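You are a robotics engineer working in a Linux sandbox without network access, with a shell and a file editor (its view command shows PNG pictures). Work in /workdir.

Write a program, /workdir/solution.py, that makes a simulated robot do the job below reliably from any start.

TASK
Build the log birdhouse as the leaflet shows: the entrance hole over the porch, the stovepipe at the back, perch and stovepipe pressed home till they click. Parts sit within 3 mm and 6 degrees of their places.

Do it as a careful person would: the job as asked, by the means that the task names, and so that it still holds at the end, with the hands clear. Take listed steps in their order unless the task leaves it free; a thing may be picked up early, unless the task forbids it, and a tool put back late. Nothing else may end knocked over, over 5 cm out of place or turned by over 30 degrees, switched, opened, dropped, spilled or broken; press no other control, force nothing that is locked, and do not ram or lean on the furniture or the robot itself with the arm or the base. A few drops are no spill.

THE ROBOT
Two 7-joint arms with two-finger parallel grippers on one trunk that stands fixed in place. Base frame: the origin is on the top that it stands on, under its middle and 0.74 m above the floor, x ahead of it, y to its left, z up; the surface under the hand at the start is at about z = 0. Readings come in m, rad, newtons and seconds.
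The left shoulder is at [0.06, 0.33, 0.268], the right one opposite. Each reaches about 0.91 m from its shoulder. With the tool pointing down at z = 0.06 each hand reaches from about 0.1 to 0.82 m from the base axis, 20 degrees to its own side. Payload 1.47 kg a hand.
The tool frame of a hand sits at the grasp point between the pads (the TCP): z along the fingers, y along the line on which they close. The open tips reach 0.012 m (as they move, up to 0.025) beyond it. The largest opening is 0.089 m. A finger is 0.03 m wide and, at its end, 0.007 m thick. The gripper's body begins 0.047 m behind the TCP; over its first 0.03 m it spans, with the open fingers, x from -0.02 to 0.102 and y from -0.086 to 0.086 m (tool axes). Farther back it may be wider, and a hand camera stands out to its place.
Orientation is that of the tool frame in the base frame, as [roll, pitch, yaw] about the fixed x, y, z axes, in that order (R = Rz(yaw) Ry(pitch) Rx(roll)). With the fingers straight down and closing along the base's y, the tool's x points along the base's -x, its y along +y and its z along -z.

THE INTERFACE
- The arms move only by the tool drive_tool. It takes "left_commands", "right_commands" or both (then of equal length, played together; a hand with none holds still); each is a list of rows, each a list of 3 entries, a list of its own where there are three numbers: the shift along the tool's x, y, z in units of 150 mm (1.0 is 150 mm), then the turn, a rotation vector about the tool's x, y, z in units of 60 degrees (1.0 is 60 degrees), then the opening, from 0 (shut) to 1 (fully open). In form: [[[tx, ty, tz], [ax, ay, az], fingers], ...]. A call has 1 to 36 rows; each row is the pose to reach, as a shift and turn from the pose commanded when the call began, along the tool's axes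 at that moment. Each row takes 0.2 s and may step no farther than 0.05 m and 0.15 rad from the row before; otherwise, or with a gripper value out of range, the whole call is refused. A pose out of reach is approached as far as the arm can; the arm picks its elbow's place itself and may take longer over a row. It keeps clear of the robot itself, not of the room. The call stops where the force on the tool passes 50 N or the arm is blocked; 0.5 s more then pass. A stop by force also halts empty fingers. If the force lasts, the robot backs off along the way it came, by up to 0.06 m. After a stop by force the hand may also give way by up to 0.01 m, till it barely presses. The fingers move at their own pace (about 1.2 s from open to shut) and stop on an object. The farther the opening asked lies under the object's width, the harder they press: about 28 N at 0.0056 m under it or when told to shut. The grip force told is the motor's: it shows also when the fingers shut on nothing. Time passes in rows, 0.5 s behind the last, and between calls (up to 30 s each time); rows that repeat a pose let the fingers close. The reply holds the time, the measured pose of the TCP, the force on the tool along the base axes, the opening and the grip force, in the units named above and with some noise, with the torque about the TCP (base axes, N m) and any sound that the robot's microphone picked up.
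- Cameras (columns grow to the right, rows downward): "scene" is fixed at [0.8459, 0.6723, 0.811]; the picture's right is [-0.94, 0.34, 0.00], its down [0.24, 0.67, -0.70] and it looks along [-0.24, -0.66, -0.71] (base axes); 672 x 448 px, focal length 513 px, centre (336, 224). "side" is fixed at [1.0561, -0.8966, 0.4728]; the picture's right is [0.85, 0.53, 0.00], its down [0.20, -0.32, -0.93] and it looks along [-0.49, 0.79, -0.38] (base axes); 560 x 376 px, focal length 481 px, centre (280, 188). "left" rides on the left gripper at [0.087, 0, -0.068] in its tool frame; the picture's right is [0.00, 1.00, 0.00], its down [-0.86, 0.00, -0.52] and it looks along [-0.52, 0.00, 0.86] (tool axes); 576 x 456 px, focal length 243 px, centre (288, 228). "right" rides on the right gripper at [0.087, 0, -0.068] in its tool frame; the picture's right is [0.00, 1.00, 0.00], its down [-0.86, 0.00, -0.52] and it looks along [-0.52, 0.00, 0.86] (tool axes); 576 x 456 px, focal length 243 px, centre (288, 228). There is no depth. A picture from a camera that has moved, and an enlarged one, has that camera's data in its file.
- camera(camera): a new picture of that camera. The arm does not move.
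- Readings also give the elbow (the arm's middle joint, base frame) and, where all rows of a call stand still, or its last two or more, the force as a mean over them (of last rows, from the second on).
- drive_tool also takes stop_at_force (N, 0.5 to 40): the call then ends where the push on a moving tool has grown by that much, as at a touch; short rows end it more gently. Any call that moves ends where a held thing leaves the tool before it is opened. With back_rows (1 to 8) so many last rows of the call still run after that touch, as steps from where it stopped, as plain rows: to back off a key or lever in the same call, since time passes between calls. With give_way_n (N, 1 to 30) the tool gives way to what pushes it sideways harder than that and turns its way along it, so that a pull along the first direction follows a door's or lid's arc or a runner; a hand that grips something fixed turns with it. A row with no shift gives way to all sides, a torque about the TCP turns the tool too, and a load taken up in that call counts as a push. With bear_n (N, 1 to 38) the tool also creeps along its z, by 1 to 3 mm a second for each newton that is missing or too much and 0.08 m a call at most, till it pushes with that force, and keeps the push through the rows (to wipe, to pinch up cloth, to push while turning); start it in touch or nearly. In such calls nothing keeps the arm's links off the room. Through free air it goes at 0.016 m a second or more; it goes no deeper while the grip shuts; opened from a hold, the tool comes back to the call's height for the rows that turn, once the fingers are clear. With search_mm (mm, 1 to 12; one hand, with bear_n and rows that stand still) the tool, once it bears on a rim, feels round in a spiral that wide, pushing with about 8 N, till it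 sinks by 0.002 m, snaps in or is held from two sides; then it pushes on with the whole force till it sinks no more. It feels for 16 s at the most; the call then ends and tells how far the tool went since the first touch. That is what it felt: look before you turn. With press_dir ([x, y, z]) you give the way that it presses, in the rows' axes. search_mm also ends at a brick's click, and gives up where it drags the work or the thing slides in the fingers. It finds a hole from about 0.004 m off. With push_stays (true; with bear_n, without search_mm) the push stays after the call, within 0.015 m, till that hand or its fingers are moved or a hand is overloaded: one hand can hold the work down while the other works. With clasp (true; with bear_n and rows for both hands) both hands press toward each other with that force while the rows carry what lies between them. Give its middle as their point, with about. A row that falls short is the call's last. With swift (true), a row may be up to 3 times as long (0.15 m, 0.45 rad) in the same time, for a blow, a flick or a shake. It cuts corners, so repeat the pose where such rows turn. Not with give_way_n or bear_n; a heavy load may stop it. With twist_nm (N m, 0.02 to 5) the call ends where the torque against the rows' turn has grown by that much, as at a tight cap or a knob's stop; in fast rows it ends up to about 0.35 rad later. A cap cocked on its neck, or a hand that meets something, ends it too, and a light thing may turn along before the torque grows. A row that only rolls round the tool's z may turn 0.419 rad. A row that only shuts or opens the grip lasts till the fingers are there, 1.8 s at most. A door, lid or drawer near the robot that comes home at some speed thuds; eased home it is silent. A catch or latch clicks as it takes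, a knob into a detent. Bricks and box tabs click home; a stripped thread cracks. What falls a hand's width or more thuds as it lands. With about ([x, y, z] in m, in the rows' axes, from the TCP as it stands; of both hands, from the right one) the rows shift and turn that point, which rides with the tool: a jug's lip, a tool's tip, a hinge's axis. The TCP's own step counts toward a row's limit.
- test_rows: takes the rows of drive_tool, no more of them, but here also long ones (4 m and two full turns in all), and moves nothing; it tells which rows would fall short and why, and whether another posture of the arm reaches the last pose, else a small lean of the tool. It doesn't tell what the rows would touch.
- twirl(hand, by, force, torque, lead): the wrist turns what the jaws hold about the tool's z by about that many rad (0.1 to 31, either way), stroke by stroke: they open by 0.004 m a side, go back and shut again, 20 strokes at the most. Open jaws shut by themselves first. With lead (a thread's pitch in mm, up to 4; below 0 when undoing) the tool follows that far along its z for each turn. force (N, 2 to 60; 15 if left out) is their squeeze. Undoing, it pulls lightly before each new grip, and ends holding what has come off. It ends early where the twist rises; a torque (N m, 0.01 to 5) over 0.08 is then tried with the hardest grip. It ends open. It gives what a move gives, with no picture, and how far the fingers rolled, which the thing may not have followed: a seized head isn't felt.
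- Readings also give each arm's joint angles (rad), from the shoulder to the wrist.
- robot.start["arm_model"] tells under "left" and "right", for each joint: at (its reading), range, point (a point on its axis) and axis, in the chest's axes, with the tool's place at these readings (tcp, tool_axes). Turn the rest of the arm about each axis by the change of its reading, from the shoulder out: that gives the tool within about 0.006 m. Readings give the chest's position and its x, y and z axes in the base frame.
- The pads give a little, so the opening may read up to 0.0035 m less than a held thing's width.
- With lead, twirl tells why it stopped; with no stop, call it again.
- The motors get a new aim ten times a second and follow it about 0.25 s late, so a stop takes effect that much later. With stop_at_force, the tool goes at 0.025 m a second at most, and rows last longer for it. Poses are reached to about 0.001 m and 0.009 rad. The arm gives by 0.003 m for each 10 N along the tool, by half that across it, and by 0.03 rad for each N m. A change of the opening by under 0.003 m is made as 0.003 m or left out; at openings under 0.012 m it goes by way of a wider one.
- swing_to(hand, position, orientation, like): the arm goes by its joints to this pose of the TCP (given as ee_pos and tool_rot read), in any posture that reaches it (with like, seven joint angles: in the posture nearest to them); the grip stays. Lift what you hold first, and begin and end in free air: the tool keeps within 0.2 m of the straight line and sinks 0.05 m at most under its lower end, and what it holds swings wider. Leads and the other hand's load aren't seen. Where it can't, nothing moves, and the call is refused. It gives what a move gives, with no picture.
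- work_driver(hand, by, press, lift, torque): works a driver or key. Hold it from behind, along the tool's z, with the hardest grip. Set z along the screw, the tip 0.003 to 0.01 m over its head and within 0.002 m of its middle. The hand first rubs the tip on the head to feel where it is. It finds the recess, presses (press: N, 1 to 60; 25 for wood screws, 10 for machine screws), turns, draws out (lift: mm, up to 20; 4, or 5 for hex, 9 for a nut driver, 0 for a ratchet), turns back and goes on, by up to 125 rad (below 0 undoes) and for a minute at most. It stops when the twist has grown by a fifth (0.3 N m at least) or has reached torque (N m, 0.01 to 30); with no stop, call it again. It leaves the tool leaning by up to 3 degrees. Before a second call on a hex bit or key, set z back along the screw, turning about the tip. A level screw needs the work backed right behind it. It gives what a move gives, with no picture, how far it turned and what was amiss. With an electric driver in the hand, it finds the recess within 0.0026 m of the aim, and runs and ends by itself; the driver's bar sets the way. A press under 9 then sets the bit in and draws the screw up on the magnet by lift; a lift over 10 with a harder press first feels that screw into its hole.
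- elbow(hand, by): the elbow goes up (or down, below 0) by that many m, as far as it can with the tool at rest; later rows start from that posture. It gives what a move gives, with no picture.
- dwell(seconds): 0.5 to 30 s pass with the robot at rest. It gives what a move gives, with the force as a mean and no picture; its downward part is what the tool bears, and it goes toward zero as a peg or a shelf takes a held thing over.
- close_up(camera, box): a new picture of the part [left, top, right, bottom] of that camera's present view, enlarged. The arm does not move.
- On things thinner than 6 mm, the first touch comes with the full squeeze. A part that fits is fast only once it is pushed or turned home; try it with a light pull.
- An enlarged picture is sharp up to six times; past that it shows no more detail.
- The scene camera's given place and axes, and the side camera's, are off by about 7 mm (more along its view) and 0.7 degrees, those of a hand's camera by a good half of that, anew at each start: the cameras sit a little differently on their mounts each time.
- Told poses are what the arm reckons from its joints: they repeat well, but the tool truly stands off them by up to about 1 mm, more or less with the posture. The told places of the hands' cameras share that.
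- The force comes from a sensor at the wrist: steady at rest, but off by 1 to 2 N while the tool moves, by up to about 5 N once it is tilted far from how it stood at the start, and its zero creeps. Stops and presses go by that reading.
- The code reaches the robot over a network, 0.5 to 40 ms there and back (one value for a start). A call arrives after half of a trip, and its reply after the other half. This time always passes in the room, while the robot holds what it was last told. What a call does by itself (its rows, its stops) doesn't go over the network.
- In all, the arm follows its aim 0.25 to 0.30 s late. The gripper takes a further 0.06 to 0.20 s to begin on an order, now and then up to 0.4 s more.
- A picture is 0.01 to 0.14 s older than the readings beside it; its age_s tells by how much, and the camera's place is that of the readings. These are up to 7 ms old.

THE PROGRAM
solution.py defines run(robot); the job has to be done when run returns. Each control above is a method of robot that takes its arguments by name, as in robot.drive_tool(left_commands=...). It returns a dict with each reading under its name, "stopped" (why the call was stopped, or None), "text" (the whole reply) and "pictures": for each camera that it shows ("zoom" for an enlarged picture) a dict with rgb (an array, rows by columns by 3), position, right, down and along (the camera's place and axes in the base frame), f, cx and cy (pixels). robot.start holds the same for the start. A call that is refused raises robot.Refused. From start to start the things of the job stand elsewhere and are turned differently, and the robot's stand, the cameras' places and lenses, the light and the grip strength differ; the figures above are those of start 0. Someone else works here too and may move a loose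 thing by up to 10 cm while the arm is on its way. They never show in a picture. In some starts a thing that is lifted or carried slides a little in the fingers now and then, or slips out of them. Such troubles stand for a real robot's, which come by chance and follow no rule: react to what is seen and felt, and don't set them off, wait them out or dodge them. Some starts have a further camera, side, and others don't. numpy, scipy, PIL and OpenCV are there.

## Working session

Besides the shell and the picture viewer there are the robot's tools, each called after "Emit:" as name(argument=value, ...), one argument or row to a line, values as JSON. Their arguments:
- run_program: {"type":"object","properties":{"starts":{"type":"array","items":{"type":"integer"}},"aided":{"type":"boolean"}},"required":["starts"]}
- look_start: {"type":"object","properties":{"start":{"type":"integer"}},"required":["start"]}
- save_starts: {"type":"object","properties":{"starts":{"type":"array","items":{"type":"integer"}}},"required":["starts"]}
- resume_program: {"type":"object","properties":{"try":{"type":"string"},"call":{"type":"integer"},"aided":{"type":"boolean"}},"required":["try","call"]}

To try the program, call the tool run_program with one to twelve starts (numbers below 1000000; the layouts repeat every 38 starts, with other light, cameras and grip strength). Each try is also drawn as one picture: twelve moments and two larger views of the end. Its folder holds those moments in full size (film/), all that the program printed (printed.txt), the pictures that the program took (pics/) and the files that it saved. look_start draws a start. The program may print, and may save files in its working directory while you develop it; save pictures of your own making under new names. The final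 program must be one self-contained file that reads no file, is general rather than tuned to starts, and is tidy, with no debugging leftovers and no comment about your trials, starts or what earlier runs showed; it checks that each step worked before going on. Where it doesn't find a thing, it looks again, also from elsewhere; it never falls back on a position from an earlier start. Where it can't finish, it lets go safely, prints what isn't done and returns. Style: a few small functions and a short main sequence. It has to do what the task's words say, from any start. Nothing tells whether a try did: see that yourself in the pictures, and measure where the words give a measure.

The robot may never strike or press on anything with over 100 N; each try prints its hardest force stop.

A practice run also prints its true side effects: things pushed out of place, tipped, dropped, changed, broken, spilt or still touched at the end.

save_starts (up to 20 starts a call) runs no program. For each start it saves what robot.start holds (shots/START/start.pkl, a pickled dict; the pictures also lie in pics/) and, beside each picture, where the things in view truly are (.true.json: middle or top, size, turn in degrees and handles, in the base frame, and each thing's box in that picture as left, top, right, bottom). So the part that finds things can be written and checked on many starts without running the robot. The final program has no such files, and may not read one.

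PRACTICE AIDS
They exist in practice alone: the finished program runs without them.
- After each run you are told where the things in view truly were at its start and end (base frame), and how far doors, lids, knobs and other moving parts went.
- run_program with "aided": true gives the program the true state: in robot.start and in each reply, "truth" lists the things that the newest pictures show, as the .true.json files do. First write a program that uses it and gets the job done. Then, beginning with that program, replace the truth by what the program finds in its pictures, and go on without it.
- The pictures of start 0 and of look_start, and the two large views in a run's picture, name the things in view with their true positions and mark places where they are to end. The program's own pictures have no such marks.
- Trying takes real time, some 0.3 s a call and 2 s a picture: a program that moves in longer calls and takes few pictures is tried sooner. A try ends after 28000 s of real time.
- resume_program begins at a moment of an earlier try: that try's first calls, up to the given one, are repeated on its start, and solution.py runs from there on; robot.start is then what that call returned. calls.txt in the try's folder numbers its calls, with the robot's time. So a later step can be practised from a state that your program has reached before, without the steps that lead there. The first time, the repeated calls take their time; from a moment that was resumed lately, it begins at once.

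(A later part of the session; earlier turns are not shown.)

```bash
cd /workdir && cat src/f_build.py; cat dev/x3.py dev/resume.py
```

```text
# ---------------------------------------------------------------- choosing the next move

def havens(bench, part, count, shunning=()):
    """For each way round, the roomiest few places on the board to set the part down: pairs of cost and pose."""
    taken = (relief(bench.others(part)) > 0) | (np.abs(bench.floor - bench.base.pose[2, 3] + 11) > 1)
    room = cv2.distanceTransform(np.uint8(~taken), cv2.DIST_L2, 3)
    places, found = level(np.arange(390, 680, 10), np.arange(-420, 421, 10), 0).reshape(-1, 3), []
    for yaw in range(0, 360, 30):
        around = room[cells_of(places[:, None] + carry(turn('z', yaw), part_skin(part.kind, 9)))].min(1)
        cost = (3 * ramp(around, 40, 8) + ramp(places[:, 0], 560, 680) + 1e3 * (around < 8)
                + norm(places[:, :2] - part.pose[:2, 3], axis=1) / 300)
        for spot in shunning:
            cost += 6 * ramp(norm(places[:, :2] - spot[:2, 3], axis=1), 200, 100)
        for _ in range(count):
            best = cost.argmin()
            if cost[best] < 1e3:
                found.append((cost[best], bench.lying(part, *places[best, :2], yaw)))
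            cost += 1e3 * (norm(places - places[best], axis=1) < 70)
    return sorted(found, key=lambda haven: haven[0])


def set_downs(kind, places):
    """The poses in which a hand may leave a part at these places; a log may be left rolled."""
    rolls = (0, 30, -30, 55, -55) if kind == 'log' else (0,)
    return [(cost + abs(angle) / 8 + drop / 2, shift(z=drop) @ pose @ turn('x', angle))
            for cost, pose in places for angle in rolls for drop in (0, 4)]


def detour(bench, part, goals, direct):
    """The best move, if any, to a place from which the part's goal is easier to reach than by the direct move."""
    clutter, places, limit = bench.clutter(part), [], direct.cost - 2.5 if direct else 14
    if not can_grip(bench.arms, part, clutter):
        return None
    for cost, pose in havens(bench, part, 3):
        onward = cheapest(bench.arms, Part(part.kind, pose), goals, clutter, min([limit] + [c + 2 - cost for c, _ in places]))
        if onward:
            places.append((cost + onward.cost, pose))
    places.sort(key=lambda place: place[0])
    if not places:
        return None
    return cheapest(bench.arms, part, set_downs(part.kind, places[:4]), clutter, direct.cost + places[0][0] if direct else 40)


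def clear_way(bench, part, seat):
    """A move, if any, that takes away a loose part which keeps the hand from this one or from its seat."""
    stuck = not can_grip(bench.arms, part, bench.clutter(part))
    spot = part.pose if stuck else seat
    near = sorted((norm(carry(other.pose, part_skin(other.kind, 9)) - spot[:3, 3], axis=1).min(), index, other)
                  for index, other in enumerate(bench.loose()) if other is not part)
    near = [other for distance, _, other in near if distance < 110]
    if stuck and not can_grip(bench.arms, part, bench.clutter(part, *near)):
        return None
    for other in sorted(near, key=lambda other: stuck and not can_grip(bench.arms, part, bench.clutter(part, other))):
        places = havens(bench, other, 1, (part.pose, seat))[:6]
        move = places and cheapest(bench.arms, other, set_downs(other.kind, places), bench.clutter(other))
        if move:
            return move
    return None


def next_move(bench, parts, seat):
    """A move that seats one of the parts, or else one that prepares for that; None if no grasp serves."""
    parts = sorted(parts, key=lambda part: norm(part.pose[:2, 3] - seat[:2, 3]))
    goals, move = seats(parts[0].kind, seat), None
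    if parts[0].overturned:
        return turn_over(bench.arms, parts[0], bench.clutter(parts[0])) or clear_way(bench, parts[0], seat)
    for part in parts:
        move = cheapest(bench.arms, part, goals, bench.clutter(part), move.cost if move else 30) or move
        if move and move.cost < 3.5:
            break
    if move:
        move.seat = seat
    for part in parts:
        if not move or (move.seat is seat and move.part is part and move.cost > 7 + 3 * (part.kind in PLUGS)):
            move = detour(bench, part, goals, move) or move
    for part in parts:
        move = move or clear_way(bench, part, seat)
    return move


# ---------------------------------------------------------------- handling parts

def confirm(bench, move):
    """Makes sure that the part is still where the move was planned for, and corrects for small errors."""
    part, before = move.part, move.part.pose
    if not bench.refine(part, [move.arm.picture()]):
        bench.lose(part)
    distance, angle = apart(move.origin, part.pose)
    if bench.lost or distance > 4 or angle > 8:
        raise Trouble(f'the {part.kind} is not where it was')
    if part.kind == 'log':
        move.grasp = turn('x', roll(before) - roll(part.pose)) @ move.grasp


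def fetch(bench, move):
    """Grips the part and lifts it a little. A sill is widest at the bottom, so the fingertips feel for the board."""
    arm, part = move.arm, move.part
    bench.travel(arm, part.pose @ move.grasp @ shift(z=-BACK), opening=move.opening)
    for _ in range(2):
        confirm(bench, move)
        tool = part.pose @ move.grasp
        if apart(arm.aim, tool @ shift(z=-BACK))[0] < 1.5:
            break
        arm.slide(tool @ shift(z=-BACK), rest=2)
    deeper, bench.handling = 3 * (part.kind == 'sill'), move
    if arm.feel(tool @ shift(z=-4), 6) > 1 or arm.feel(tool @ shift(z=deeper), 4, 1) > 2 + deeper:
        raise Trouble(f'the fingers met something beside the {part.kind}')
    arm.grip(0)
    check_grip(move)
    arm.move(arm.rows(arm.aim, shift(z=12) @ tool, 4), rest=2)
    measure_grasp(move)


def gripping(move):
    return move.arm.opening == 0 and -7 < move.arm.gap - move.grip.width < 2.5


def check_grip(move):
    if not gripping(move):
        raise Trouble(f'the {move.part.kind} is not in the fingers')


SLIPS = [np.zeros(6)] + [np.eye(6)[k] * size * sign for k, size in ((0, 4), (0, 9), (2, 4), (4, 5), (4, 12))
                         for sign in (1, -1)]


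def measure_grasp(move):
    """Sees how the part sits in the fingers."""
    check_grip(move)
    arm, shape = move.arm, move.part.shape
    view = arm.picture()
    pose = view.tool @ inv(move.grasp)
    grasp = inv(move.grip.axes) @ move.grasp
    axes = move.grip.axes @ shift((grasp @ shift(z=18))[0, 3]) @ turn('x', roll(grasp))
    spread = np.array([3, 0.4, 2, 6 if move.part.kind in ('log', 'sill') else 0.3, 3, 0.3])
    kept = align(shape, pose, [view], spread * (0.3, 1, 0.3, 1, 0.3, 1), (3, 2, 1.5), axes)
    slipped = max((align(shape, pose @ axes @ twist(slip) @ inv(axes), [view], spread, reaches, axes)
                   for slip in SLIPS for reaches in ((12, 8, 5, 3, 2), (5, 3, 2))),
                  key=lambda pose: evidence(shape, pose, [view]))
    move.part.pose = slipped if evidence(shape, slipped, [view]) > evidence(shape, kept, [view]) + 7 else kept
    seen = marks(shape, move.part.pose, [view])
    if len(seen) > 40 and seen.mean() < 0.4:
        raise Trouble(f'the {move.part.kind} sits oddly in the fingers')
    move.grasp = inv(move.part.pose) @ view.tool


def hold_over(bench, move, height):
    """Brings the part to this height over its goal, checking how it sits in the fingers."""
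    arm, pose, width = move.arm, shift(z=height) @ move.goal, move.grip.width
    if norm(arm.aim[:2, 3] - (pose @ move.grasp)[:2, 3]) > 15 or apart(arm.aim, pose @ move.grasp)[1] > 5:
        bench.travel(arm, pose @ move.grasp, move)
    else:
        arm.slide(pose @ move.grasp, rest=2)
    for _ in range(4):
        measure_grasp(move)
        if np.isinf(bench.clutter(move.part).cost(arm, (shift(z=6) @ move.goal @ move.grasp)[None], width, width + 2)[0]):
            raise Trouble(f'the {move.part.kind} has slipped too far in the fingers')
        distance, angle = apart(move.part.pose, pose)
        arm.slide(pose @ move.grasp, rest=2)
        if distance < 2.5 and angle < 2:
            break


def lower(move):
    """Lowers the part till it rests. Returns how high over its goal that is."""
    tool = move.goal @ move.grasp
    if move.arm.feel(shift(z=7) @ tool, 8) < 2:
        move.arm.feel(shift(z=-2.5) @ tool, 4, 1)
    return clearance(move)


def clearance(move):
    return move.arm.tool[2, 3] - (move.goal @ move.grasp)[2, 3]


def let_go(bench, move):
    arm, bench.handling = move.arm, None
    arm.grip(max(arm.gap, move.grip.width) + 6)
    arm.drive(arm.rows(arm.aim, arm.aim @ shift(z=-BACK)) + [arm.aim @ shift(z=-BACK)] * 2)


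def set_down(bench, move):
    """Sets the part down on the board, or the roof on the gables."""
    hold_over(bench, move, 20)
    if lower(move) > 6:
        raise Trouble(f'the {move.part.kind} met something on its way down')
    let_go(bench, move)
    move.part.pose = move.goal


def aim_at_board(bench, move, places):
    """Makes the handiest of these places, or of a few roomy ones, the goal for a part that is already held."""
    places = places + set_downs(move.part.kind, havens(bench, move.part, 2))
    tools = np.array([pose @ move.grasp for _, pose in places])
    costs = bench.clutter(move.part).cost(move.arm, tools, move.grip.width, move.grip.width + 6)
    move.goal = places[np.argmin(costs + [cost for cost, _ in places])][1]


def pass_on(bench, giving):
    """Passes the part to the other hand. Returns that hand's move, which ends on the board."""
    taking, taker = giving.sequel, giving.sequel.arm
    hold_over(bench, giving, 0)
    tool, bench.working = giving.goal @ taking.grasp, taker
    bench.travel(taker, tool @ shift(z=-2 * BACK), opening=taking.opening)
    taker.slide(tool @ shift(z=-2 * BACK))
    taker.slide(tool @ shift(z=-BACK), rest=2)
    if taker.feel(tool, 5) < 1.5:
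        taker.grip(0)
    leaving, staying = (giving, taking) if gripping(taking) else (taking, giving)
    let_go(bench, leaving)
    leaving.arm.slide(leaving.arm.aim @ shift(z=-BACK))
    bench.working, bench.handling = leaving.arm, staying
    bench.park()
    bench.working = staying.arm
    measure_grasp(taking)
    aim_at_board(bench, taking, [])
    return taking


ALONG = [(0, 0), (2, 0), (-2, 0), (0, 1.6), (0, -1.6), (4, 0), (-4, 0)]
AROUND = [(0, 0)] + [(r * np.cos(a), r * np.sin(a)) for r, step in ((1.5, 6), (3, 3)) for a in CIRCLE[::step]]


def thread(bench, move):
    """Lowers a sill, log or gable over its two pins."""
    mouth = bench.base.pose[2, 3] + 81 + (0 if move.part.kind == 'sill' else 10.5) - move.goal[2, 3]
    for nudge in ALONG:
        hold_over(bench, move, mouth + 7)
        move.arm.slide(move.goal @ shift(*nudge, mouth + 5) @ move.grasp)
        if move.arm.feel(move.goal @ shift(*nudge, mouth - 8) @ move.grasp, 3.5, 1.5) < 4:
            break
    else:
        raise Trouble(f'the {move.part.kind} did not go over the pins')
    move.goal = move.goal @ shift(*nudge)
    lower(move)
    for radius in (1.2, 1.8, 2.4, 1.5, 2.1):
        if clearance(move) > 1.3:
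            move.arm.jiggle(radius)
    if clearance(move) > 2:
        raise Trouble(f'the {move.part.kind} did not go all the way down')
    let_go(bench, move)


def plug(bench, move):
    """Starts the perch in its hole, or the stovepipe on its peg."""
    hold_over(bench, move, 14)
    move.arm.clicked, slack = False, move.goal[2, 3] - move.seat[2, 3]
    for nudge in AROUND:
        move.arm.slide(shift(*nudge, 13 - slack) @ move.goal @ move.grasp, rest=1)
        check_grip(move)
        if move.arm.feel(shift(*nudge, 0) @ move.goal @ move.grasp, 6, 1) + slack < 4.5:
            return let_go(bench, move)
    raise Trouble(f'the {move.part.kind} did not find its place')


def press_home(bench, part):
    """Feels with the fingertips whether the perch or the stovepipe stands, and presses on it till it clicks."""
    arm, top = bench.working, carry(part.pose, part_skin(part.kind, 9))[:, 2].max() + fingertip(0)
    tools = np.array([shift(*part.pose[:2, 3], top) @ turn('z', yaw) @ DOWN for yaw in range(0, 360, 30)])
    tool = tools[bench.clutter(part).cost(arm, tools, 2, 4).argmin()]
    bench.travel(arm, shift(z=20) @ tool, opening=0)
    arm.slide(shift(z=12) @ tool, rest=2)
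    standing = arm.feel(shift(z=-4) @ tool, 4, 1) > 0
    for force in (10, 15, 20, 26, 32, 38):
        if standing and not arm.clicked:
            arm.press(force)
    arm.slide(shift(z=BACK) @ tool, rest=2)
    if not standing:
        bench.lose(part)
        raise Trouble(f'the {part.kind} is not in its place')
    if not arm.clicked:
        raise Trouble(f'the {part.kind} did not click')


def back_out(bench):
    """Ends a move that went wrong. A part that is still in the fingers is set down on the board."""
    move = bench.handling
    if move:
        held = gripping(move)
        if held:
            aim_at_board(bench, move, [(4, move.origin)])
            bench.travel(move.arm, shift(z=20) @ move.goal @ move.grasp, move)
            lower(move)
        move.part.pose = move.arm.aim @ inv(move.grasp)
        bench.failed.append(move.origin @ move.grasp)
        if not (held and clearance(move) < 2):
            bench.lose(move.part)
        let_go(bench, move)


# ---------------------------------------------------------------- the job

def candidates(bench, name):
    """The loose parts that may go in next. Gables are told apart by the hole, the roof's ends by the peg."""
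    kind = name.split()[-1]
    parts = [part for part in bench.loose() if part.kind == kind]
    overturned = [part for part in parts if part.overturned]
    if name == 'entrance gable' and not overturned:
        changes = [entrance(gable, bench.side_views(gable)) for gable in parts]
        parts = [gable for gable, change in zip(parts, changes) if change == max(changes) > 0.15]
    if kind == 'roof' and parts:
        parts[0].pose = fit('roof', parts[0].pose, bench.side_views(parts[0]))
    if not parts:
        raise Trouble(f'the {name} was not found')
    return overturned or parts


def advance(bench, name, seat):
    """Makes one move toward putting the named part in. Returns the part once it is in."""
    kind = name.split()[-1]
    if bench.lost or (kind in bench.missing() and (kind != 'log' or all(part.kind != kind for part in bench.loose()))):
        bench.find_missing()
    move = next_move(bench, candidates(bench, name), seat)
    if not move:
        raise Trouble(f'the fingers cannot get at the {name}')
    fetch(bench, move)
    if move.seat is None:
        return set_down(bench, pass_on(bench, move) if move.sequel else move)
    {'roof': set_down, 'perch': plug, 'stovepipe': plug}.get(kind, thread)(bench, move)
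    move.part.pose, move.part.placed = seat, True
    return move.part


def check_seat(bench, part):
    """Looks whether the part is in its place, first from where the hand is."""
    views = [bench.working.picture()]
    for bearing in (None, 0, 90):
        if bearing is not None:
            views.append(bench.look(part.pose[:3, 3] + (0, 0, 25), 230, [bearing + k for k in (20, -20, 160, 200)], 58))
        views = [view for view in views if view]
        for view in views:
            view.cover(bench.others(part))
        pose = align(part.shape, part.pose, views, (1.5, 1.5, 1.5, 1.5, 1.5, 1.5))
        distance, angle = apart(pose, part.pose)
        if support(part.shape, pose, views) > 0.6 and distance < 3 and angle < 5:
            part.pose = pose if part.kind == 'roof' else part.pose
            return
    part.pose, part.placed = pose, False
    if support(part.shape, pose, views) < 0.6:
        bench.lose(part)
    raise Trouble(f'the {part.kind} is not in its place')


def install(bench, name, seat):
    """Puts the named part in, in as many moves and attempts as it takes."""
    part, troubles = None, Counter()
    for _ in range(16):
        try:
            back_out(bench)
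            part = part if part and part.placed else advance(bench, name, bench.bed(name).pose @ seat)
            if part:
                return (press_home if part.kind in PLUGS else check_seat)(bench, part)
        except (Trouble, bench.refusal) as trouble:
            print(f'{name}: {trouble}')
            troubles[str(trouble)] += 1
            if troubles[str(trouble)] > 4:
                break
    raise Trouble(f'the {name} could not be put in')


def withdraw(bench):
    """Sets down what a hand still holds, and takes the hands clear."""
    for step in (back_out, Bench.park):
        try:
            step(bench)
        except (Trouble, bench.refusal) as trouble:
            print(trouble)


def run(robot):
    bench, steps = Bench(robot), list(STEPS)
    try:
        get_to_know(bench)
        while steps:
            install(bench, *steps[0])
            steps.pop(0)
    except (Trouble, robot.Refused) as trouble:
        print(f'Stopped: {trouble}. Not put in: {", ".join(name for name, _ in steps)}.')
    withdraw(bench)
def upset(b):
    global havens
    sill=max((p for p in b.parts if p.kind=='sill'),key=lambda p:p.pose[0,3]);cl=b.clutter(sill);moves=[]
    for giver,taker in(b.arms,b.arms[::-1]):
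        gs=sorted([Move(c,giver,sill,g,x,o) for _,cs,g,some,o in pickups(giver,sill,cl) for c,x in zip(cs,some)],key=lambda m:m.cost)[:8]
        ts=[Move(c,taker,sill,GRIPS[2],x,36) for c,x in zip(*GRIPS[2].grasps)]
        for g in gs: moves+=[meet(g,t,cl) for t in itertools.islice((t for t in ts if not clash(g,t)),4)]
    m=min(moves,key=lambda m:m.cost);fetch(b,m);h=havens
    havens=lambda *a:[(c,T@OVERTURNED['sill']) for c,T in h(*a)]
    m=pass_on(b,m);havens=h;set_down(b,m);print('sill',sill.pose[:3,3],sill.pose[:3,2]);b.lose(sill)
    g=[p for p in b.parts if p.kind=='gable'][0]
    m=cheapest(b.arms,g,set_downs('gable',havens(b,g,1,(sill.pose,))[:4]),b.clutter(g));fetch(b,m)
    b.travel(m.arm,shift(z=70)@m.goal@turn('x',15)@m.grasp,m);let_go(b,m);g.pose=m.goal;b.lose(g)
def run(robot):
    b=resumed(robot,'runs/022_start15/state0067.pkl',15);_S['bench']=b;_S['views']=[]
    upset(b);print('UPSET at call',_S['calls'])
    b.find_missing();_install(None,None,b,'x')
    for name in('sill','plain gable'):
      for k in range(2):
        try:
            back_out(b)
            if b.lost: b.find_missing()
            ps=candidates(b,name);print(name,[p.overturned for p in ps])
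            if ps[0].overturned:
                m=next_move(b,ps,b.base.pose);fetch(b,m);set_down(b,pass_on(b,m))
        except Trouble as e: print(name,e)
    _install(None,None,b,'y');withdraw(b)
import pickle
np.set_printoptions(precision=1,suppress=True,linewidth=170)
def resumed(robot,f,i):
    s=pickle.load(open('/workdir/'+f,'rb'));now=robot.start
    class Rb:
        start=pickle.load(open(f'/workdir/shots/{i%38}/start.pkl','rb'));Refused=robot.Refused
    b=Bench(Rb);b.fixed=[Part(k,p) for k,p in s['fixed']];b.base=b.fixed[0];b.floor=ground(b.base)
    for k,p,pl in s['parts']:
        q=Part(k,p);q.placed=pl;b.parts.append(q)
    for a in b.arms:
        a.robot=robot
        a.leaflet_top=carry(b.fixed[1].pose,b.fixed[1].shape[0][0][2:4]);a.lens,a.offset,a.board_colour=s['arms'][a.name][:3]
        a.read(now);a.aim=a.tool;a.opening=a.gap
    b.working=next((a for a in b.arms if a.name==s['working']),None)
    return b
def shot(robot,point,name,half=110,cam='scene'):
    p=robot.camera(camera=cam)['pictures'][cam] if cam not in shot.c else shot.c[cam];shot.c[cam]=p
    d=np.array(point)/1000-p['position'];z=d@p['along'];u,v=p['cx']+p['f']*(d@p['right'])/z,p['cy']+p['f']*(d@p['down'])/z;h=half/1000/z*p['f']
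    q=robot.close_up(camera=cam,box=[int(u-h*1.5),int(v-h),int(u+h*1.5),int(v+h)])['pictures']['zoom']
    cv2.imwrite(name+'.jpg',np.ascontiguousarray(q['rgb'][...,::-1]))
shot.c={}
```

```bash
cd /workdir && cat dev/log.py; cat lg.sh; cat dev/x4.py; cat runs/025_start15/printed.txt | head -40; cat runs/026_start15/printed.txt | head -40
```

```text
import os,time,traceback,pickle
np.set_printoptions(precision=1,suppress=True,linewidth=170)
_S={'n':0,'clock':0,'calls':0,'t0':time.time()}
_F=open('log.txt','w')
def _p(*a): print('%4d %4.0fs'%(_S['calls'],_S['clock']),*a,flush=True,file=_F)
def _draw(v,items,tag):
    im=v.rgb[...,::-1].astype(np.uint8).copy()
    for sh,T in items:
        for a in outline(v,sh,T):
            for p in a[2]: cv2.circle(im,tuple(np.round(p*16).astype(int).tolist()),9,(255,255,0),-1,cv2.LINE_AA,4)
    cv2.imwrite('d%04d_%s.jpg'%(_S['calls'],tag),im)
class _Rec:
    def __init__(s,robot): s.r=robot;s.start=robot.start;s.Refused=robot.Refused
    def __getattr__(s,k):
        def f(**kw):
            _S['calls']+=1
            try: r=getattr(s.r,k)(**kw)
            except s.Refused as e: _p('   stop: REFUSED',k,str(e)[:90]);raise
            _S['clock']=r.get('clock',_S['clock'])
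            for key in r:
                if 'leant' in key: _p('   !!',key,r['left_joint angles' if 'left' in key else 'right_joint angles']);_S['leant']=_S.get('leant',0)+1
                if 'heard' in key: _p('   !!',key,r[key])
            if k in('swing_to','drive_tool') and 'bench' in _S and _S['bench'].working:
                a=_S['bench'].working;q=np.array(r[a.name+'_joint angles']);rm=a.room(a.chain(q[None])[2])[0]
                if rm<1.08: _p('   room %.2f'%rm,q.tolist())
                if k=='swing_to' and np.abs(q-kw['like']).max()>.5: _p('   unlike',q.tolist(),np.round(kw['like'],2).tolist())
            if r.get('stopped') and 'as much as was asked' not in r['stopped']: _p('   stop:',r['stopped'][11:75])
            if k=='drive_tool' and 'out of reach' in r['text']: _p('   text:',' | '.join(l for l in r['text'].split('\n') if not l.startswith(('left_','right_','chest','clock')))[:500])
            return r
        return f
def _wrap(owner,name,after):
    get=(lambda:owner[name]) if isinstance(owner,dict) else (lambda:getattr(owner,name))
    f=get()
    def g(*a,**k):
        pre=after(None,None,*a,**k)
        try: r=f(*a,**k)
        except Trouble as e:
            after(pre or (),e,*a,**k);raise
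        after(pre or (),r,*a,**k);return r
    owner.__setitem__(name,g) if isinstance(owner,dict) else setattr(owner,name,g)
def _pic(pre,r,arm):
    if pre is not None: _S['view']=r;_S.setdefault('views',[]).append((_S['calls'],arm.name,r.told,r.gap))
def _refine(pre,r,b,part,views):
    if pre is None: return (part.pose,)
    if _S.get('quiet'): return
    _p(' refine',part.kind,r,'sup %.2f'%support(part.shape,part.pose,views),untwist(inv(pre[0])@part.pose),'z %.1f roll %.0f'%(part.pose[2,3],roll(part.pose)));_draw(views[-1],[(part.shape,part.pose)],'refine')
def _mg(pre,r,move,*a):
    if pre is None: return (move.grasp,)
    if move.seat is not None and r is None and norm(move.part.pose[:2,3]-move.goal[:2,3])<6:
        B=_S['bench'].bed(move.part.kind);v=_S['view'];v.cover([p for p in _S['bench'].parts if p.placed and p is not B]+[move.part])
        T=align(B.shape,B.pose,[v],(1.5,1.5,.1,.1,.1,.5),(4,3,2));_p('  bed',(T-B.pose)[:2,3],len(marks(B.shape,T,[v])),'%.2f'%support(B.shape,T,[v]));v.cover([])
    v=_S['view'];_p(' inhand',r,'gap %.1f'%move.arm.gap,'sup %.2f'%support(move.part.shape,move.part.pose,[v]),'slip',untwist(pre[0]@inv(move.grasp)),'vs goal',untwist(inv(move.goal)@move.part.pose));_draw(v,[(move.part.shape,move.part.pose)],'hand')
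def _feel(pre,r,arm,goal,*a,**k):
    if pre is not None: _p(' feel',a,'short %.1f'%r if not isinstance(r,Trouble) else r,arm.tool[:3,3]-goal[:3,3],'F',arm.force)
def _fetch(pre,r,b,m):
    if pre is None:
        T=m.part.pose@m.grasp;U=m.goal@m.grasp
        _p('FETCH' if m.seat is not None else 'DETOUR'+('-PASS' if m.sequel else ''),m.part.kind,m.arm.name,'w%.0f'%m.grip.width,'cost %.1f'%m.cost,'at',m.part.pose[:3,3],'to',m.goal[:3,3],'tilt %.0f/%.0f'%(np.degrees(np.arccos(np.clip(-T[2,2],-1,1))),np.degrees(np.arccos(np.clip(-U[2,2],-1,1)))),'G',m.grasp[:3,3],'open',m.opening,'real %.0f'%(time.time()-_S['t0']))
    else: _p(' fetched',r,'gap %.1f'%m.arm.gap,'q3 %.2f'%m.arm.joints[2])
def _lose(pre,r,b,part):
    if pre is None: _p('LOSE',part.kind,part.pose[:3,3]);_draw(_S['view'],[(part.shape,part.pose)],'lose')
def _fm(pre,r,b,*a):
    _S['quiet']=pre is None
    if pre is not None: _p('FOUND; missing',b.missing(),[(p.kind[:2],*p.pose[:3,3].round().astype(int).tolist(),round(roll(p.pose))) for p in b.parts if p not in pre])
    else: return list(b.parts)
def _rim(pre,r,g,views):
    if pre is not None: _p(' rim %.2f'%r,g.pose[:2,3])
def _install(pre,r,b,*a):
    if pre is None:
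        _S['bench']=b
        pickle.dump(dict(base=b.base.pose,fixed=[(p.kind,p.pose) for p in b.fixed],parts=[(p.kind,p.pose,p.placed) for p in b.parts],working=b.working and b.working.name,
            arms={x.name:(x.lens,x.offset,x.board_colour,x.aim,x.opening,x.gap) for x in b.arms},views=_S['views']),open('state%04d.pkl'%_S['calls'],'wb'))
        _p('STEP',a[0]);_S['views']=_S['views'][-40:]
def _cs(pre,r,b,part):
    if pre is None: return (part.pose,)
    v=_S['view']
    r=align(part.shape,part.pose,[v],(1.5,)*6)
    _p(' seat',untwist(inv(pre[0])@r),'sup %.2f'%support(part.shape,r,[v]));_draw(v,[(part.shape,r)],'seat')
def print(*a,_print=print,**k):
    if not k: _p('PRINT',*a)
    _print(*a,**k)
def _sl(pre,r,arm,goal,*a,**k):
    if pre is not None and TRACK: _p('  slide',arm.tool[:3,3]-goal[:3,3],untwist(arm.tool@inv(goal))[3:])
def _pr(pre,r,arm,*a,**k):
    if pre is not None: _p(' press',a,r,arm.tool[:3,3],arm.force)
TRACK=0
_wrap(Arm,'slide',_sl);_wrap(Arm,'press',_pr);_wrap(Arm,'jiggle',_pr)
_G=globals();_wrap(_G,'check_seat',_cs)
_wrap(Arm,'picture',_pic);_wrap(Bench,'refine',_refine);_wrap(_G,'measure_grasp',_mg);_wrap(Arm,'feel',_feel);_wrap(_G,'fetch',_fetch);_wrap(Bench,'lose',_lose);_wrap(Bench,'find_missing',_fm);_wrap(_G,'entrance',_rim);_wrap(_G,'install',_install)
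_run=run
def run(robot):
    try: _run(_Rec(robot))
    except Exception: traceback.print_exc(file=_F);print(traceback.format_exc()[-100:])
    print('END real %.0f'%(time.time()-_S['t0']),'leant',_S.get('leant',0))
#!/bin/bash
# brief view of a try's log
for d in "$@"; do echo "== $d"; grep -v "^ *File\|^    [ a-z~^]*[a-z~^]\|Traceback" $d/log.txt | grep "DETOUR\|PRINT\|LOSE\|!!\|stop\|text\|FOUND; missing \['\|room\|unlike\|press\|rim\|Error" | cut -c1-170 | uniq -f2 | head -${N:-30}; done
def run(robot):
    np.set_printoptions(precision=2)
    b=resumed(robot,'runs/022_start15/state0067.pkl',15);a=b.arms[1];a.opening=0
    def lifted(q,dz): return a.solve((shift(z=dz)@a.chain(q[None])[0]),q[None])[0][0]
    def go(q):
        T=a.chain(q[None])[0][0];t=a.reply['clock']
        try: ok=a.swing(T,q)
        except Trouble as e: return 'STOP'
        return '%.1f'%(a.reply['clock']-t)+('' if np.abs(a.joints-q).max()<.15 else str(a.joints-q)) if ok else 'no'
    def home(q):
        a.slide(a.chain(q[None])[0][0],rest=2);go(q)
    a.slide(shift(0,-200,30)@a.aim,rest=2)
    q0=np.array([-0.09,1.01,0.02,0.77,-0.02,1.36,-1.09]);q1=np.array([-0.09,0.89,-0.08,0.97,0.46,1.49,-0.16])
    def pair(tag,p,q):
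        home(p);print(tag,a.chain(np.array([p,q]))[0][:,:3,3].round().tolist(),go(q),go(p))
    def series():
        pair('base',q0,q1)
        for js in([6],[4],[1,3,5],[2],[1,3,4,5]):
            q=q0.copy();q[js]=q1[js];pair('only %s'%js,q0,q)
        pair('up40',lifted(q0,40),lifted(q1,40))
        pair('down40',lifted(q0,-40),lifted(q1,-40))
        near=lambda q,dz:a.solve(shift(-150,0,dz)@a.chain(q[None])[0],q[None])[0][0]
        for dz in(0,60,150): pair('near %d'%dz,near(q0,dz),near(q1,dz))
    series()
    home(q0);a.slide(shift(560,-500,40)@turn('z',0)@DOWN,rest=2);a.grip(40);a.slide(shift(z=100)@a.aim);print('empty')
    series()
start [ 0.46  1.01  0.02  0.77 -0.02  1.36 -1.09] [684.73  -9.61 136.2 ]
home True 2.2s [-0.09  1.01  0.02  0.77 -0.02  1.36 -1.09] -> [-0.08  1.03  0.01  0.73 -0.01  1.38 -1.09] [ 761. -386.  136.] 
k1 True 3.1s [-0.09  0.89 -0.08  0.97  0.46  1.49 -0.16] -> [-0.11  0.91 -0.04  0.95  0.43  1.49 -0.15] [ 709. -321.  150.] 
home False 0.0s [-0.09  1.01  0.02  0.77 -0.02  1.36 -1.09] -> [-0.11  0.91 -0.04  0.95  0.43  1.49 -0.15] [ 761. -386.  136.] clock: 116.9
k2 True 1.8s [-0.09  0.77 -0.18  1.17  0.94  1.62  0.77] -> [-0.11  0.77 -0.15  1.17  0.93  1.61  0.78] [ 684. -271.  211.] 
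home False 0.0s [-0.09  1.01  0.02  0.77 -0.02  1.36 -1.09] -> [-0.11  0.77 -0.15  1.17  0.93  1.61  0.78] [ 761. -386.  136.] clock: 118.7
k0.5 False 0.0s [-0.09  0.95 -0.03  0.87  0.22  1.43 -0.63] -> [-0.11  0.77 -0.15  1.17  0.93  1.61  0.78] [ 733. -353.  137.] clock: 118.7
home False 0.0s [-0.09  1.01  0.02  0.77 -0.02  1.36 -1.09] -> [-0.11  0.77 -0.15  1.17  0.93  1.61  0.78] [ 761. -386.  136.] clock: 118.7
k3 True 1.8s [-0.1   0.64 -0.28  1.38  1.42  1.74  1.7 ] -> [-0.12  0.65 -0.24  1.37  1.4   1.73  1.71] [ 685. -261.  311.] 
home False 0.0s [-0.09  1.01  0.02  0.77 -0.02  1.36 -1.09] -> [-0.12  0.65 -0.24  1.37  1.4   1.73  1.71] [ 761. -386.  136.] clock: 120.5
k4 True 1.9s [-0.1   0.52 -0.38  1.58  1.9   1.87  2.63] -> [-0.11  0.53 -0.37  1.57  1.9   1.87  2.64] [ 686. -312.  431.] 
base [[761.0, -388.0, 137.0], [709.0, -321.0, 150.0]] 2.5 2.5
only [6] [[761.0, -388.0, 137.0], [761.0, -388.0, 137.0]] 1.8 1.8
only [4] [[761.0, -388.0, 137.0], [774.0, -285.0, 162.0]] 1.2 1.2
only [1, 3, 5] [[761.0, -388.0, 137.0], [692.0, -382.0, 131.0]] 0.9 1.0
only [2] [[761.0, -388.0, 137.0], [756.0, -436.0, 139.0]] 0.9 0.8
only [1, 3, 4, 5] [[761.0, -388.0, 137.0], [708.0, -272.0, 157.0]] 1.3 1.2
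up40 [[761.0, -388.0, 177.0], [709.0, -321.0, 190.0]] no 1.1
down40 [[761.0, -388.0, 97.0], [709.0, -321.0, 110.0]] 1.9 1.9
near 0 [[611.0, -388.0, 137.0], [559.0, -321.0, 150.0]] 1.7 1.7
near 60 [[611.0, -388.0, 197.0], [559.0, -321.0, 210.0]] 1.7 1.7
near 150 [[611.0, -388.0, 287.0], [559.0, -321.0, 300.0]] 1.8 1.8
empty
base [[761.0, -388.0, 137.0], [709.0, -321.0, 150.0]] 1.8 1.8
only [6] [[761.0, -388.0, 137.0], [761.0, -388.0, 137.0]] 1.8 1.7
only [4] [[761.0, -388.0, 137.0], [774.0, -285.0, 162.0]] 1.2 1.2
only [1, 3, 5] [[761.0, -388.0, 137.0], [692.0, -382.0, 131.0]] 0.9 1.0
only [2] [[761.0, -388.0, 137.0], [756.0, -436.0, 139.0]] 0.9 0.9
only [1, 3, 4, 5] [[761.0, -388.0, 137.0], [708.0, -272.0, 157.0]] 1.3 1.2
up40 [[761.0, -388.0, 177.0], [709.0, -321.0, 190.0]] 2.0 1.8
down40 [[761.0, -388.0, 97.0], [709.0, -321.0, 110.0]] 1.8 1.8
near 0 [[611.0, -388.0, 137.0], [559.0, -321.0, 150.0]] 1.6 1.7
near 60 [[611.0, -388.0, 197.0], [559.0, -321.0, 210.0]] 1.7 1.7
near 150 [[611.0, -388.0, 287.0], [559.0, -321.0, 300.0]] 1.9 1.8
```

```bash
cd /workdir && cat src/b_view.py src/b_zsearch.py src/b_zzfind.py
```

```text
# ---------------------------------------------------------------- fitting shapes to pictures

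LENS = np.array([[0, -0.8557, -0.5174, 86.6], [1, 0, 0, 0], [0, -0.5174, 0.8557, -66.4], [0, 0, 0, 1]])


class View:
    """A picture from a hand's camera, with the pose that the tool had."""

    def __init__(self, picture, arm):
        axes = Rotation.from_matrix(np.transpose([picture[k] for k in ('right', 'down', 'along')]))
        self.told = frame(np.multiply(picture['position'], 1000), axes.as_matrix()) @ inv(LENS)
        self.arm, self.gap = arm, arm.gap
        self.rgb = picture['rgb'].astype(np.float32)
        self.size = np.array(self.rgb.shape[1::-1])
        self.focus, self.centre = picture['f'], np.array([picture['cx'], picture['cy']]) - 0.5
        self.cover([])

    @property
    def tool(self):
        return shift(*self.arm.offset) @ self.told

    @property
    def camera(self):
        return self.tool @ self.arm.lens

    def project(self, points, camera=None):
        seen = carry(inv(self.camera if camera is None else camera), points)
        return seen[..., :2] / np.maximum(seen[..., 2:], 5) * self.focus + self.centre

    def cover(self, parts):
        """Notes for each pixel how near the fingers or one of the given parts stand in front of it."""
        self.nearest = np.full(self.size[::-1], 1e4, np.float32)
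        solids = [carry(part.pose, corners) for part in parts for corners, _ in part.shape]
        solids = [(norm(s.mean(0) - self.camera[:3, 3]), s) for s in solids]
        solids += [(0, carry(self.tool, corners)) for corners, _ in hand(self.gap)[:9]]
        for distance, corners in sorted(solids, key=lambda s: -s[0]):
            rim = cv2.convexHull(self.project(corners).clip(-3e4, 3e4).astype(np.int32))
            cv2.fillConvexPoly(self.nearest, rim, distance)
        self.nearest = cv2.erode(self.nearest, np.ones((5, 5)))

    def shows(self, points, slack=12):
        return pixels(self.nearest, self.project(points)) > norm(points - self.camera[:3, 3], axis=-1) - slack


def pixels(image, places):
    """The image's values at these places, and zero outside it."""
    places = places.astype(np.float32)
    values = cv2.remap(image, np.atleast_2d(places[..., 0]), np.atleast_2d(places[..., 1]), cv2.INTER_LINEAR)
    return values.reshape(places.shape[:-1] + image.shape[2:])


def facing(rim, eye):
    """How squarely a hole in a shape's upper or lower side faces the eye."""
    return np.copysign(1, rim[0, 2]) * (eye[2] - rim[0, 2]) / norm(eye - rim[0])


def outline(view, shape, pose, step=4):
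    """For each solid: its colour, points on its visible outline, their pixels and the outward normals there."""
    eye = carry(inv(pose), view.camera[None, :3, 3])[0]
    rims, found = [], []
    for corners, colour in shape:
        if colour == 'hole' and facing(corners, eye) < 0.6:
            continue
        places = view.project(carry(pose, corners))
        order = cv2.convexHull(places.astype(np.float32), returnPoints=False).ravel()
        order = np.r_[order, order[0]]
        sides = np.diff(places[order], axis=0)
        lengths = norm(sides, axis=1) + 1e-9
        normals = sides[:, ::-1] * (1, -1) / lengths[:, None]
        rims.append((colour, corners[order], lengths, normals, (places[order[1:]] * normals).sum(1)))
    for index, (colour, corners, lengths, normals, _) in enumerate(rims):
        ends = np.r_[0, np.cumsum(lengths)]
        stations = np.linspace(0, ends[-1], int(np.clip(ends[-1] / step, 12, 250)), endpoint=False) + 1e-3
        points = np.transpose([np.interp(stations, ends, corners[:, k]) for k in range(3)])
        places = view.project(carry(pose, points))
        outward = normals[np.minimum(np.searchsorted(ends, stations), len(normals)) - 1]
        keep = ((places > 5) & (places < view.size - 6)).all(1)
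        if colour != 'black':
            keep &= view.shows(carry(pose, points))
        for other, (its_colour, _, _, its_normals, bounds) in enumerate(rims):
            if other > index or (other < index and its_colour == colour):
                margin = 0.7 if other > index else -0.1
                keep &= ((places + outward * margin) @ its_normals.T - bounds).max(1) > (0 if other > index else 0.1)
        if keep.any():
            found.append((colour, points[keep], places[keep], outward[keep]))
    return found


# How a colour stands out from what lies behind it, as weights on the logarithms of red, green and blue.
CONTRAST = {'bark': (1, -1, 0), 'hole': (0, -0.3, 0), 'black': (0, -0.3, 0), 'pale': (0.5, 0.15, -0.5)}


def edges(view, colour, places, normals, reach):
    """How far along each normal the likeliest edge lies, and how strong it is."""
    steps = np.arange(-reach - 1.25, reach + 1.3, 0.5)
    rgb = pixels(view.rgb, places[:, None] + normals[:, None] * steps[:, None])
    drop = np.log(rgb[:, :-3] + 20) - np.log(rgb[:, 3:] + 20)
    strength = norm(rgb[:, :-3] - rgb[:, 3:], axis=2)
    likely = norm(drop, axis=2)
    if colour in CONTRAST:
        likely = np.minimum(likely, 0.25 * likely + 4 * np.maximum(drop @ CONTRAST[colour], 0))
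    offsets = (steps[3:] + steps[:-3]) / 2
    peaks = (strength[:, 1:-1] >= strength[:, :-2]) & (strength[:, 1:-1] >= strength[:, 2:])
    merit = likely[:, 1:-1] * peaks * np.exp(-0.5 * (offsets[1:-1] / reach) ** 2)
    rows, best = np.arange(len(places)), merit.argmax(1) + 1
    before, peak, after = (strength[rows, best + k] for k in (-1, 0, 1))
    fine = np.clip((after - before) / (4 * np.maximum(2 * peak - before - after, 1e-3)), -0.25, 0.25)
    return offsets[best] + fine, likely[rows, best] * peaks[rows, best - 1]


def matches(view, shape, pose, reach):
    """Outline points, the edge pixels found for them, their normals and weights; None if nothing is in view."""
    found = []
    for colour, points, places, normals in outline(view, shape, pose):
        offset, strength = edges(view, colour, places, normals, reach)
        found.append((points, places + normals * offset[:, None], normals, ramp(strength, 0.06, 0.25)))
    return [np.concatenate(column) for column in zip(*found)] or None


def settle(scene, spread, reaches):
    """Finds the parameters, near zero by their spread, for which the outlines lie on the pictures' edges.

    scene(parameters) lists the outlines as (view, camera pose, shape, pose).
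    """
    spread = np.array(spread, float)
    values = np.zeros(len(spread))
    for reach in reaches:
        found = [matches(view, shape, view.camera @ inv(camera) @ pose, reach)
                 for view, camera, shape, pose in scene(values)]
        if not any(found):
            break
        weights = np.concatenate([match[3] for match in found if match])

        def misses(trial):
            return np.concatenate([((view.project(carry(pose, match[0]), camera) - match[1]) * match[2]).sum(1)
                                   for (view, camera, _, pose), match in zip(scene(trial), found) if match])

        miss = misses(values)
        slopes = np.transpose([misses(values + step) - miss for step in np.eye(len(values)) * 0.01]) / 0.01
        change = np.zeros(len(values))
        for scale in (1, 0.5, 0.3, 0.2):
            trust = weights / (1 + ((miss + slopes @ change) / (scale * reach)) ** 2) / reach ** 2
            change = -np.linalg.solve(slopes.T * trust @ slopes + np.diag(spread ** -2),
                                      slopes.T * trust @ miss + values / spread ** 2)
        values = values + change
    return values


def align(shape, pose, views, spread, reaches=(6, 4, 3, 2, 1.5), axes=np.eye(4)):
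    """The pose near the given one that the views show; the spread is along and about these axes of the shape."""
    def moved(six):
        return pose @ axes @ twist(six) @ inv(axes)

    return moved(settle(lambda six: [(v, v.camera, shape, moved(six)) for v in views], spread, reaches))


def marks(shape, pose, views, colours=None):
    """For points on the shape's visible outline (of these colours), how surely each lies on an edge."""
    return np.concatenate([np.zeros(0)] + [
        ramp(strength, 0.05, 0.15) * (np.abs(offset) < 1.1)
        for view in views for colour, _, places, normals in outline(view, shape, pose) if colour in (colours or [colour])
        for offset, strength in [edges(view, colour, places, normals, 2)]])


def support(shape, pose, views):
    """The share of the shape's visible outline that lies on edges."""
    found = marks(shape, pose, views)
    return found.sum() / max(len(found), 40)


def dark_holes(shape, pose, views):
    """How many times the views show a dark spot where the shape has a hole."""
    count = 0
    for view, rim in itertools.product(views, [rim for rim, colour in shape if colour == 'hole']):
        middle, eye = rim.mean(0), carry(inv(pose), view.camera[None, :3, 3])[0]
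        if view.shows(carry(pose, middle[None]))[0] and facing(rim, eye) > 0.3:
            inner, outer = (pixels(view.rgb, view.project(carry(pose, middle + k * (rim - middle))))[:, 0] + 20
                            for k in (0.5, 1.6))
            count += ramp(np.percentile(outer, 30) / np.percentile(inner, 80), 1.15, 1.8)
    return count


def evidence(shape, pose, views):
    """How much speaks for this pose rather than against it; small features count double."""
    found = np.r_[marks(shape, pose, views), marks(shape, pose, views, ['hole', 'peg'])]
    return (found - 0.5).sum() + 15 * dark_holes(shape, pose, views)


# ---------------------------------------------------------------- searching pictures for parts

def hues(rgb):
    """Redness, yellowness and brightness."""
    red, green, blue = np.moveaxis(np.log(rgb + 12), -1, 0)
    return np.stack([red - green, green - blue, green], -1)


def level(xs, ys, z):
    return np.stack(np.broadcast_arrays(xs[:, None], ys[None], float(z)), -1)


def board_colour(views):
    """The commonest hues in the middle of the table."""
    middle = level(np.arange(380, 700, 5), np.arange(-400, 400, 5), 10)
    return np.median(np.concatenate([hues(pixels(v.rgb, v.project(middle)))[v.shows(middle)] for v in views]), 0)


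@functools.lru_cache(24)
def tints(view):
    """How well each pixel fits each material, judged against the colour of the board."""
    red, yellow, light = np.moveaxis(hues(view.rgb) - view.arm.board_colour.astype(np.float32), -1, 0)
    bark, green = ramp(red, 0.06, 0.18), ramp(-red, 0.14, 0.24)
    return {'bark': bark, 'green': green, 'dark': ramp(-light, 0.5, 1.0),
            'plank': ramp(yellow - red, 0.03, 0.14) * (1 - green),
            'pale': ramp(light + yellow, -0.1, 0.5) * (1 - bark) * (1 - green),
            'spot': ramp(cv2.morphologyEx(light, cv2.MORPH_BLACKHAT, np.ones((11, 11))), 0.2, 0.6),
            'steel': ramp(-yellow - 0.25 * light, 0.1, 0.22) * ramp(red, 0.08, 0.02) * (1 - green)}


# Patches on and beside each part, mirrored in y: material, height over the table, weight, range of x, range of y.
PATCHES = {
    'base': [('bark', z, 0.15, (x - 3, x + 3), (45, 51)) for x in (-PIN, PIN) for z in (25, 45)]
            + [('dark', 20, 0.6, (97, 103), (0, 3)), ('bark', 20, -1, (70, 120), (8, 70)),
               ('bark', 20, -1, (-35, 35), (0, 70)), ('green', 20, -1, (-70, 120), (0, 70))],
    'leaflet': [('green', 0, -0.5, (-12, -2), (0, 208)), ('green', 0, 0.5, (2, 12), (0, 208)),
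                ('green', 0, -0.3, (-40, -2), (185, 208)), ('green', 0, 0.3, (-40, 0), (214, 240))],
    'roof': [('bark', 94, 0.6, (-80, 80), (0, 6)), ('green', 50, 0.4, (-74, 74), (28, 50)),
             ('bark', 94, -0.5, (-100, 100), (18, 30)), ('bark', 94, -0.15, (90, 100), (0, 6)),
             ('bark', 94, -0.15, (-100, -90), (0, 6))],
    'gable': [('plank', 40, 0.4, (-54, 54), (0, 4)), ('plank', 70, 0.4, (-18, 18), (0, 4)),
              ('bark', 18, 0.4, (-68, 68), (6, 11)), ('plank', 70, -0.3, (30, 70), (0, 4)),
              ('plank', 70, -0.3, (-70, -30), (0, 4)), ('bark', 18, -0.25, (75, 83), (0, 8)),
              ('bark', 18, -0.25, (-83, -75), (0, 8))],
    'fallen gable': [('bark', 20, 0.5, (-8, 8), (0, 68)), ('plank', 20, 0.5, (14, 28), (16, 44)),
                     ('plank', 18, 0.3, (44, 56), (0, 10)), ('plank', 18, -0.4, (46, 66), (38, 66)),
                     ('bark', 20, -0.3, (14, 28), (16, 44)), ('bark', 20, -0.3, (-19, -14), (0, 68))],
    'log': [('spot', 20, 0.25, (x - 2, x + 2), (0, 2)) for x in (-PIN, PIN)] + [('bark', 17, 1, (-68, 68), (0, 8)), ('bark', 17, -0.5, (-68, 68), (14, 19)),
            ('bark', 17, -0.3, (75, 83), (0, 8)), ('bark', 17, -0.3, (-83, -75), (0, 8))],
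    'sill': [('spot', 14, 0.25, (x - 2, x + 2), (0, 2)) for x in (-PIN, PIN)] + [('pale', 14, 1.4, (-68, 68), (0, 8)), ('pale', 10, -0.8, (-68, 68), (13, 17)),
             ('pale', 12, -0.3, (73, 80), (0, 8)), ('pale', 12, -0.3, (-80, -73), (0, 8))],
    'perch': [('bark', 18, 0.8, (-4, 68), (0, 5)), ('bark', 19, 0.2, (63, 70), (6, 10)),
              ('bark', 18, -0.6, (-10, 55), (10, 14)), ('bark', 18, -0.15, (74, 80), (0, 8)),
              ('bark', 18, -0.15, (-20, -13), (0, 6))],
    'stovepipe': [('steel', 17, 1.2, (1, 31), (0, 6)), ('steel', 17, -0.6, (-10, 42), (14, 22)),
                  ('steel', 17, -0.4, (-14, -5), (0, 10)), ('steel', 17, -0.4, (40, 49), (0, 10))],
}
RESTING = {'base': 20, 'leaflet': 0, 'roof': 9, 'gable': 19.5, 'fallen gable': 20, 'log': 18, 'sill': 9, 'perch': 17, 'stovepipe': 17}
YAWS = {'base': range(0, 360, 4), 'leaflet': range(-40, 41, 2), 'roof': range(0, 180, 5), 'gable': range(0, 180, 5), 'fallen gable': range(0, 360, 5),
        'log': range(0, 180, 5), 'sill': range(0, 180, 5), 'perch': range(0, 360, 10), 'stovepipe': range(0, 360, 15)}
TABLE = ((280, 750), (-570, 545))


def spots(kind, views, area):
    """The poses on the table, likeliest first, at which the views show the part's colours."""
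    reach = max(abs(v) for patch in PATCHES[kind] for v in patch[3] + patch[4]) + 40
    xs, ys = (np.arange(low - reach, high + reach, 2.0) for low, high in area)
    maps = {}
    for z in {patch[1] for patch in PATCHES[kind]}:
        cells = level(xs, ys, z)
        looks = [(v, v.project(cells), v.shows(cells, 0) * norm(cells - v.camera[:3, 3], axis=-1) ** -4) for v in views]
        for tint in {patch[0] for patch in PATCHES[kind] if patch[1] == z}:
            total = sum(pixels(tints(v)[tint], places) * weight for v, places, weight in looks)
            maps[tint, z] = np.float32(total / (sum(weight for _, _, weight in looks) + 1e-12))
    best, best_yaw = np.full((len(xs), len(ys)), -9.0), np.zeros((len(xs), len(ys)))
    half = int(reach / 2)
    for yaw in YAWS[kind]:
        stencils = {key: np.zeros((2 * half + 1, 2 * half + 1), np.float32) for key in maps}
        for tint, z, weight, along, across in PATCHES[kind]:
            patch = level(np.arange(*along) + 0.5, np.arange(*across) + 0.5, 0).reshape(-1, 3)
            cells = np.rint(carry(turn('z', yaw), np.r_[patch, patch * (1, -1, 1)]) / 2).astype(int) + half
            np.add.at(stencils[tint, z], (cells[:, 0], cells[:, 1]), weight / len(cells))
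        score = sum(cv2.filter2D(maps[key], -1, stencils[key], borderType=cv2.BORDER_CONSTANT) for key in maps)
        best_yaw[score > best] = yaw
        best = np.maximum(best, score)
    peaks = (best == cv2.dilate(best, np.ones((11, 11)))) & (best > 0.15)
    rows, columns = np.nonzero(peaks[half:-half, half:-half])
    found = sorted(zip(rows + half, columns + half), key=lambda cell: -best[cell])
    return [(best[i, j], shift(xs[i], ys[j], RESTING[kind]) @ turn('z', best_yaw[i, j])) for i, j in found]


# How far each part may be from its first guess, along and about its own axes, and the ways that it may lie.
SPREAD = {'base': (6, 6, 0.1, 0.1, 0.1, 3), 'leaflet': (4, 4, 0.1, 0.1, 0.1, 3), 'roof': (6, 6, 5, 3, 3, 5),
          'gable': (5, 5, 4, 2, 2, 5), 'log': (5, 5, 5, 15, 3, 5), 'sill': (5, 5, 4, 10, 3, 5),
          'perch': (5, 5, 4, 0.01, 3, 8), 'stovepipe': (5, 5, 4, 0.01, 5, 15)}
LIES = {'log': [turn('x', roll) for roll in (0, 45, 90, -45)], 'roof': [np.eye(4), turn('z', 180)],
        'gable': [shift(y=y) for y in (-5, 0, 5)], 'perch': [turn('y', -2.7)],
        'stovepipe': [shift(16) @ turn('z', yaw) @ turn('y', -7.4) @ shift(-16) for yaw in (0, 180)],
        'fallen gable': [turn('z', 90) @ turn('x', 95)]}


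def fit(look, guess, views):
    """The part's pose near the guess that agrees best with the views."""
    kind = look.split()[-1]
    poses = [align(SHAPES[kind], guess @ lie, views, SPREAD[kind]) for lie in LIES.get(look, [np.eye(4)])]
    return max(poses, key=lambda pose: evidence(SHAPES[kind], pose, views))


def footprint(part):
    return cv2.convexHull(np.float32(carry(part.pose, np.concatenate([corners for corners, _ in part.shape]))[:, :2]))


def overlaps(part, others):
    own = footprint(part)
    return any(cv2.intersectConvexConvex(own, its)[0] > 0.35 * min(cv2.contourArea(own), cv2.contourArea(its))
               for its in map(footprint, others))


def best_views(views, point, count=4):
    """The nearest views that show the point."""
    showing = [view for view in views if view.shows(point[None], 30)[0]]
    return sorted(showing, key=lambda view: norm(view.camera[:3, 3] - point))[:count]


def search(kinds, views, known, area=TABLE):
    """Parts of the listed kinds, other than the known ones, as far as the views show them."""
    for view in views:
        view.cover(known)
    trials, found, kinds = [], [], list(kinds)
    for look, kind in [(look, look.split()[-1]) for look in PATCHES if look.split()[-1] in kinds]:
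        fresh = (spot for spot in spots(look, views, area)
                 if not overlaps(Part(kind, spot[1] @ LIES.get(look, [np.eye(4)])[0]), known))
        for likeness, guess in itertools.islice(fresh, kinds.count(kind) + 14):
            near = best_views(views, guess[:3, 3])
            pose = fit(look, guess, near)
            trials.append((likeness, support(SHAPES[kind], pose, near), Part(kind, pose)))
    for _, agreement, part in sorted(trials, key=lambda trial: -trial[0] - trial[1]):
        if part.kind in kinds and agreement > 0.55 and not overlaps(part, known + found):
            found.append(part)
            kinds.remove(part.kind)
    return found
```

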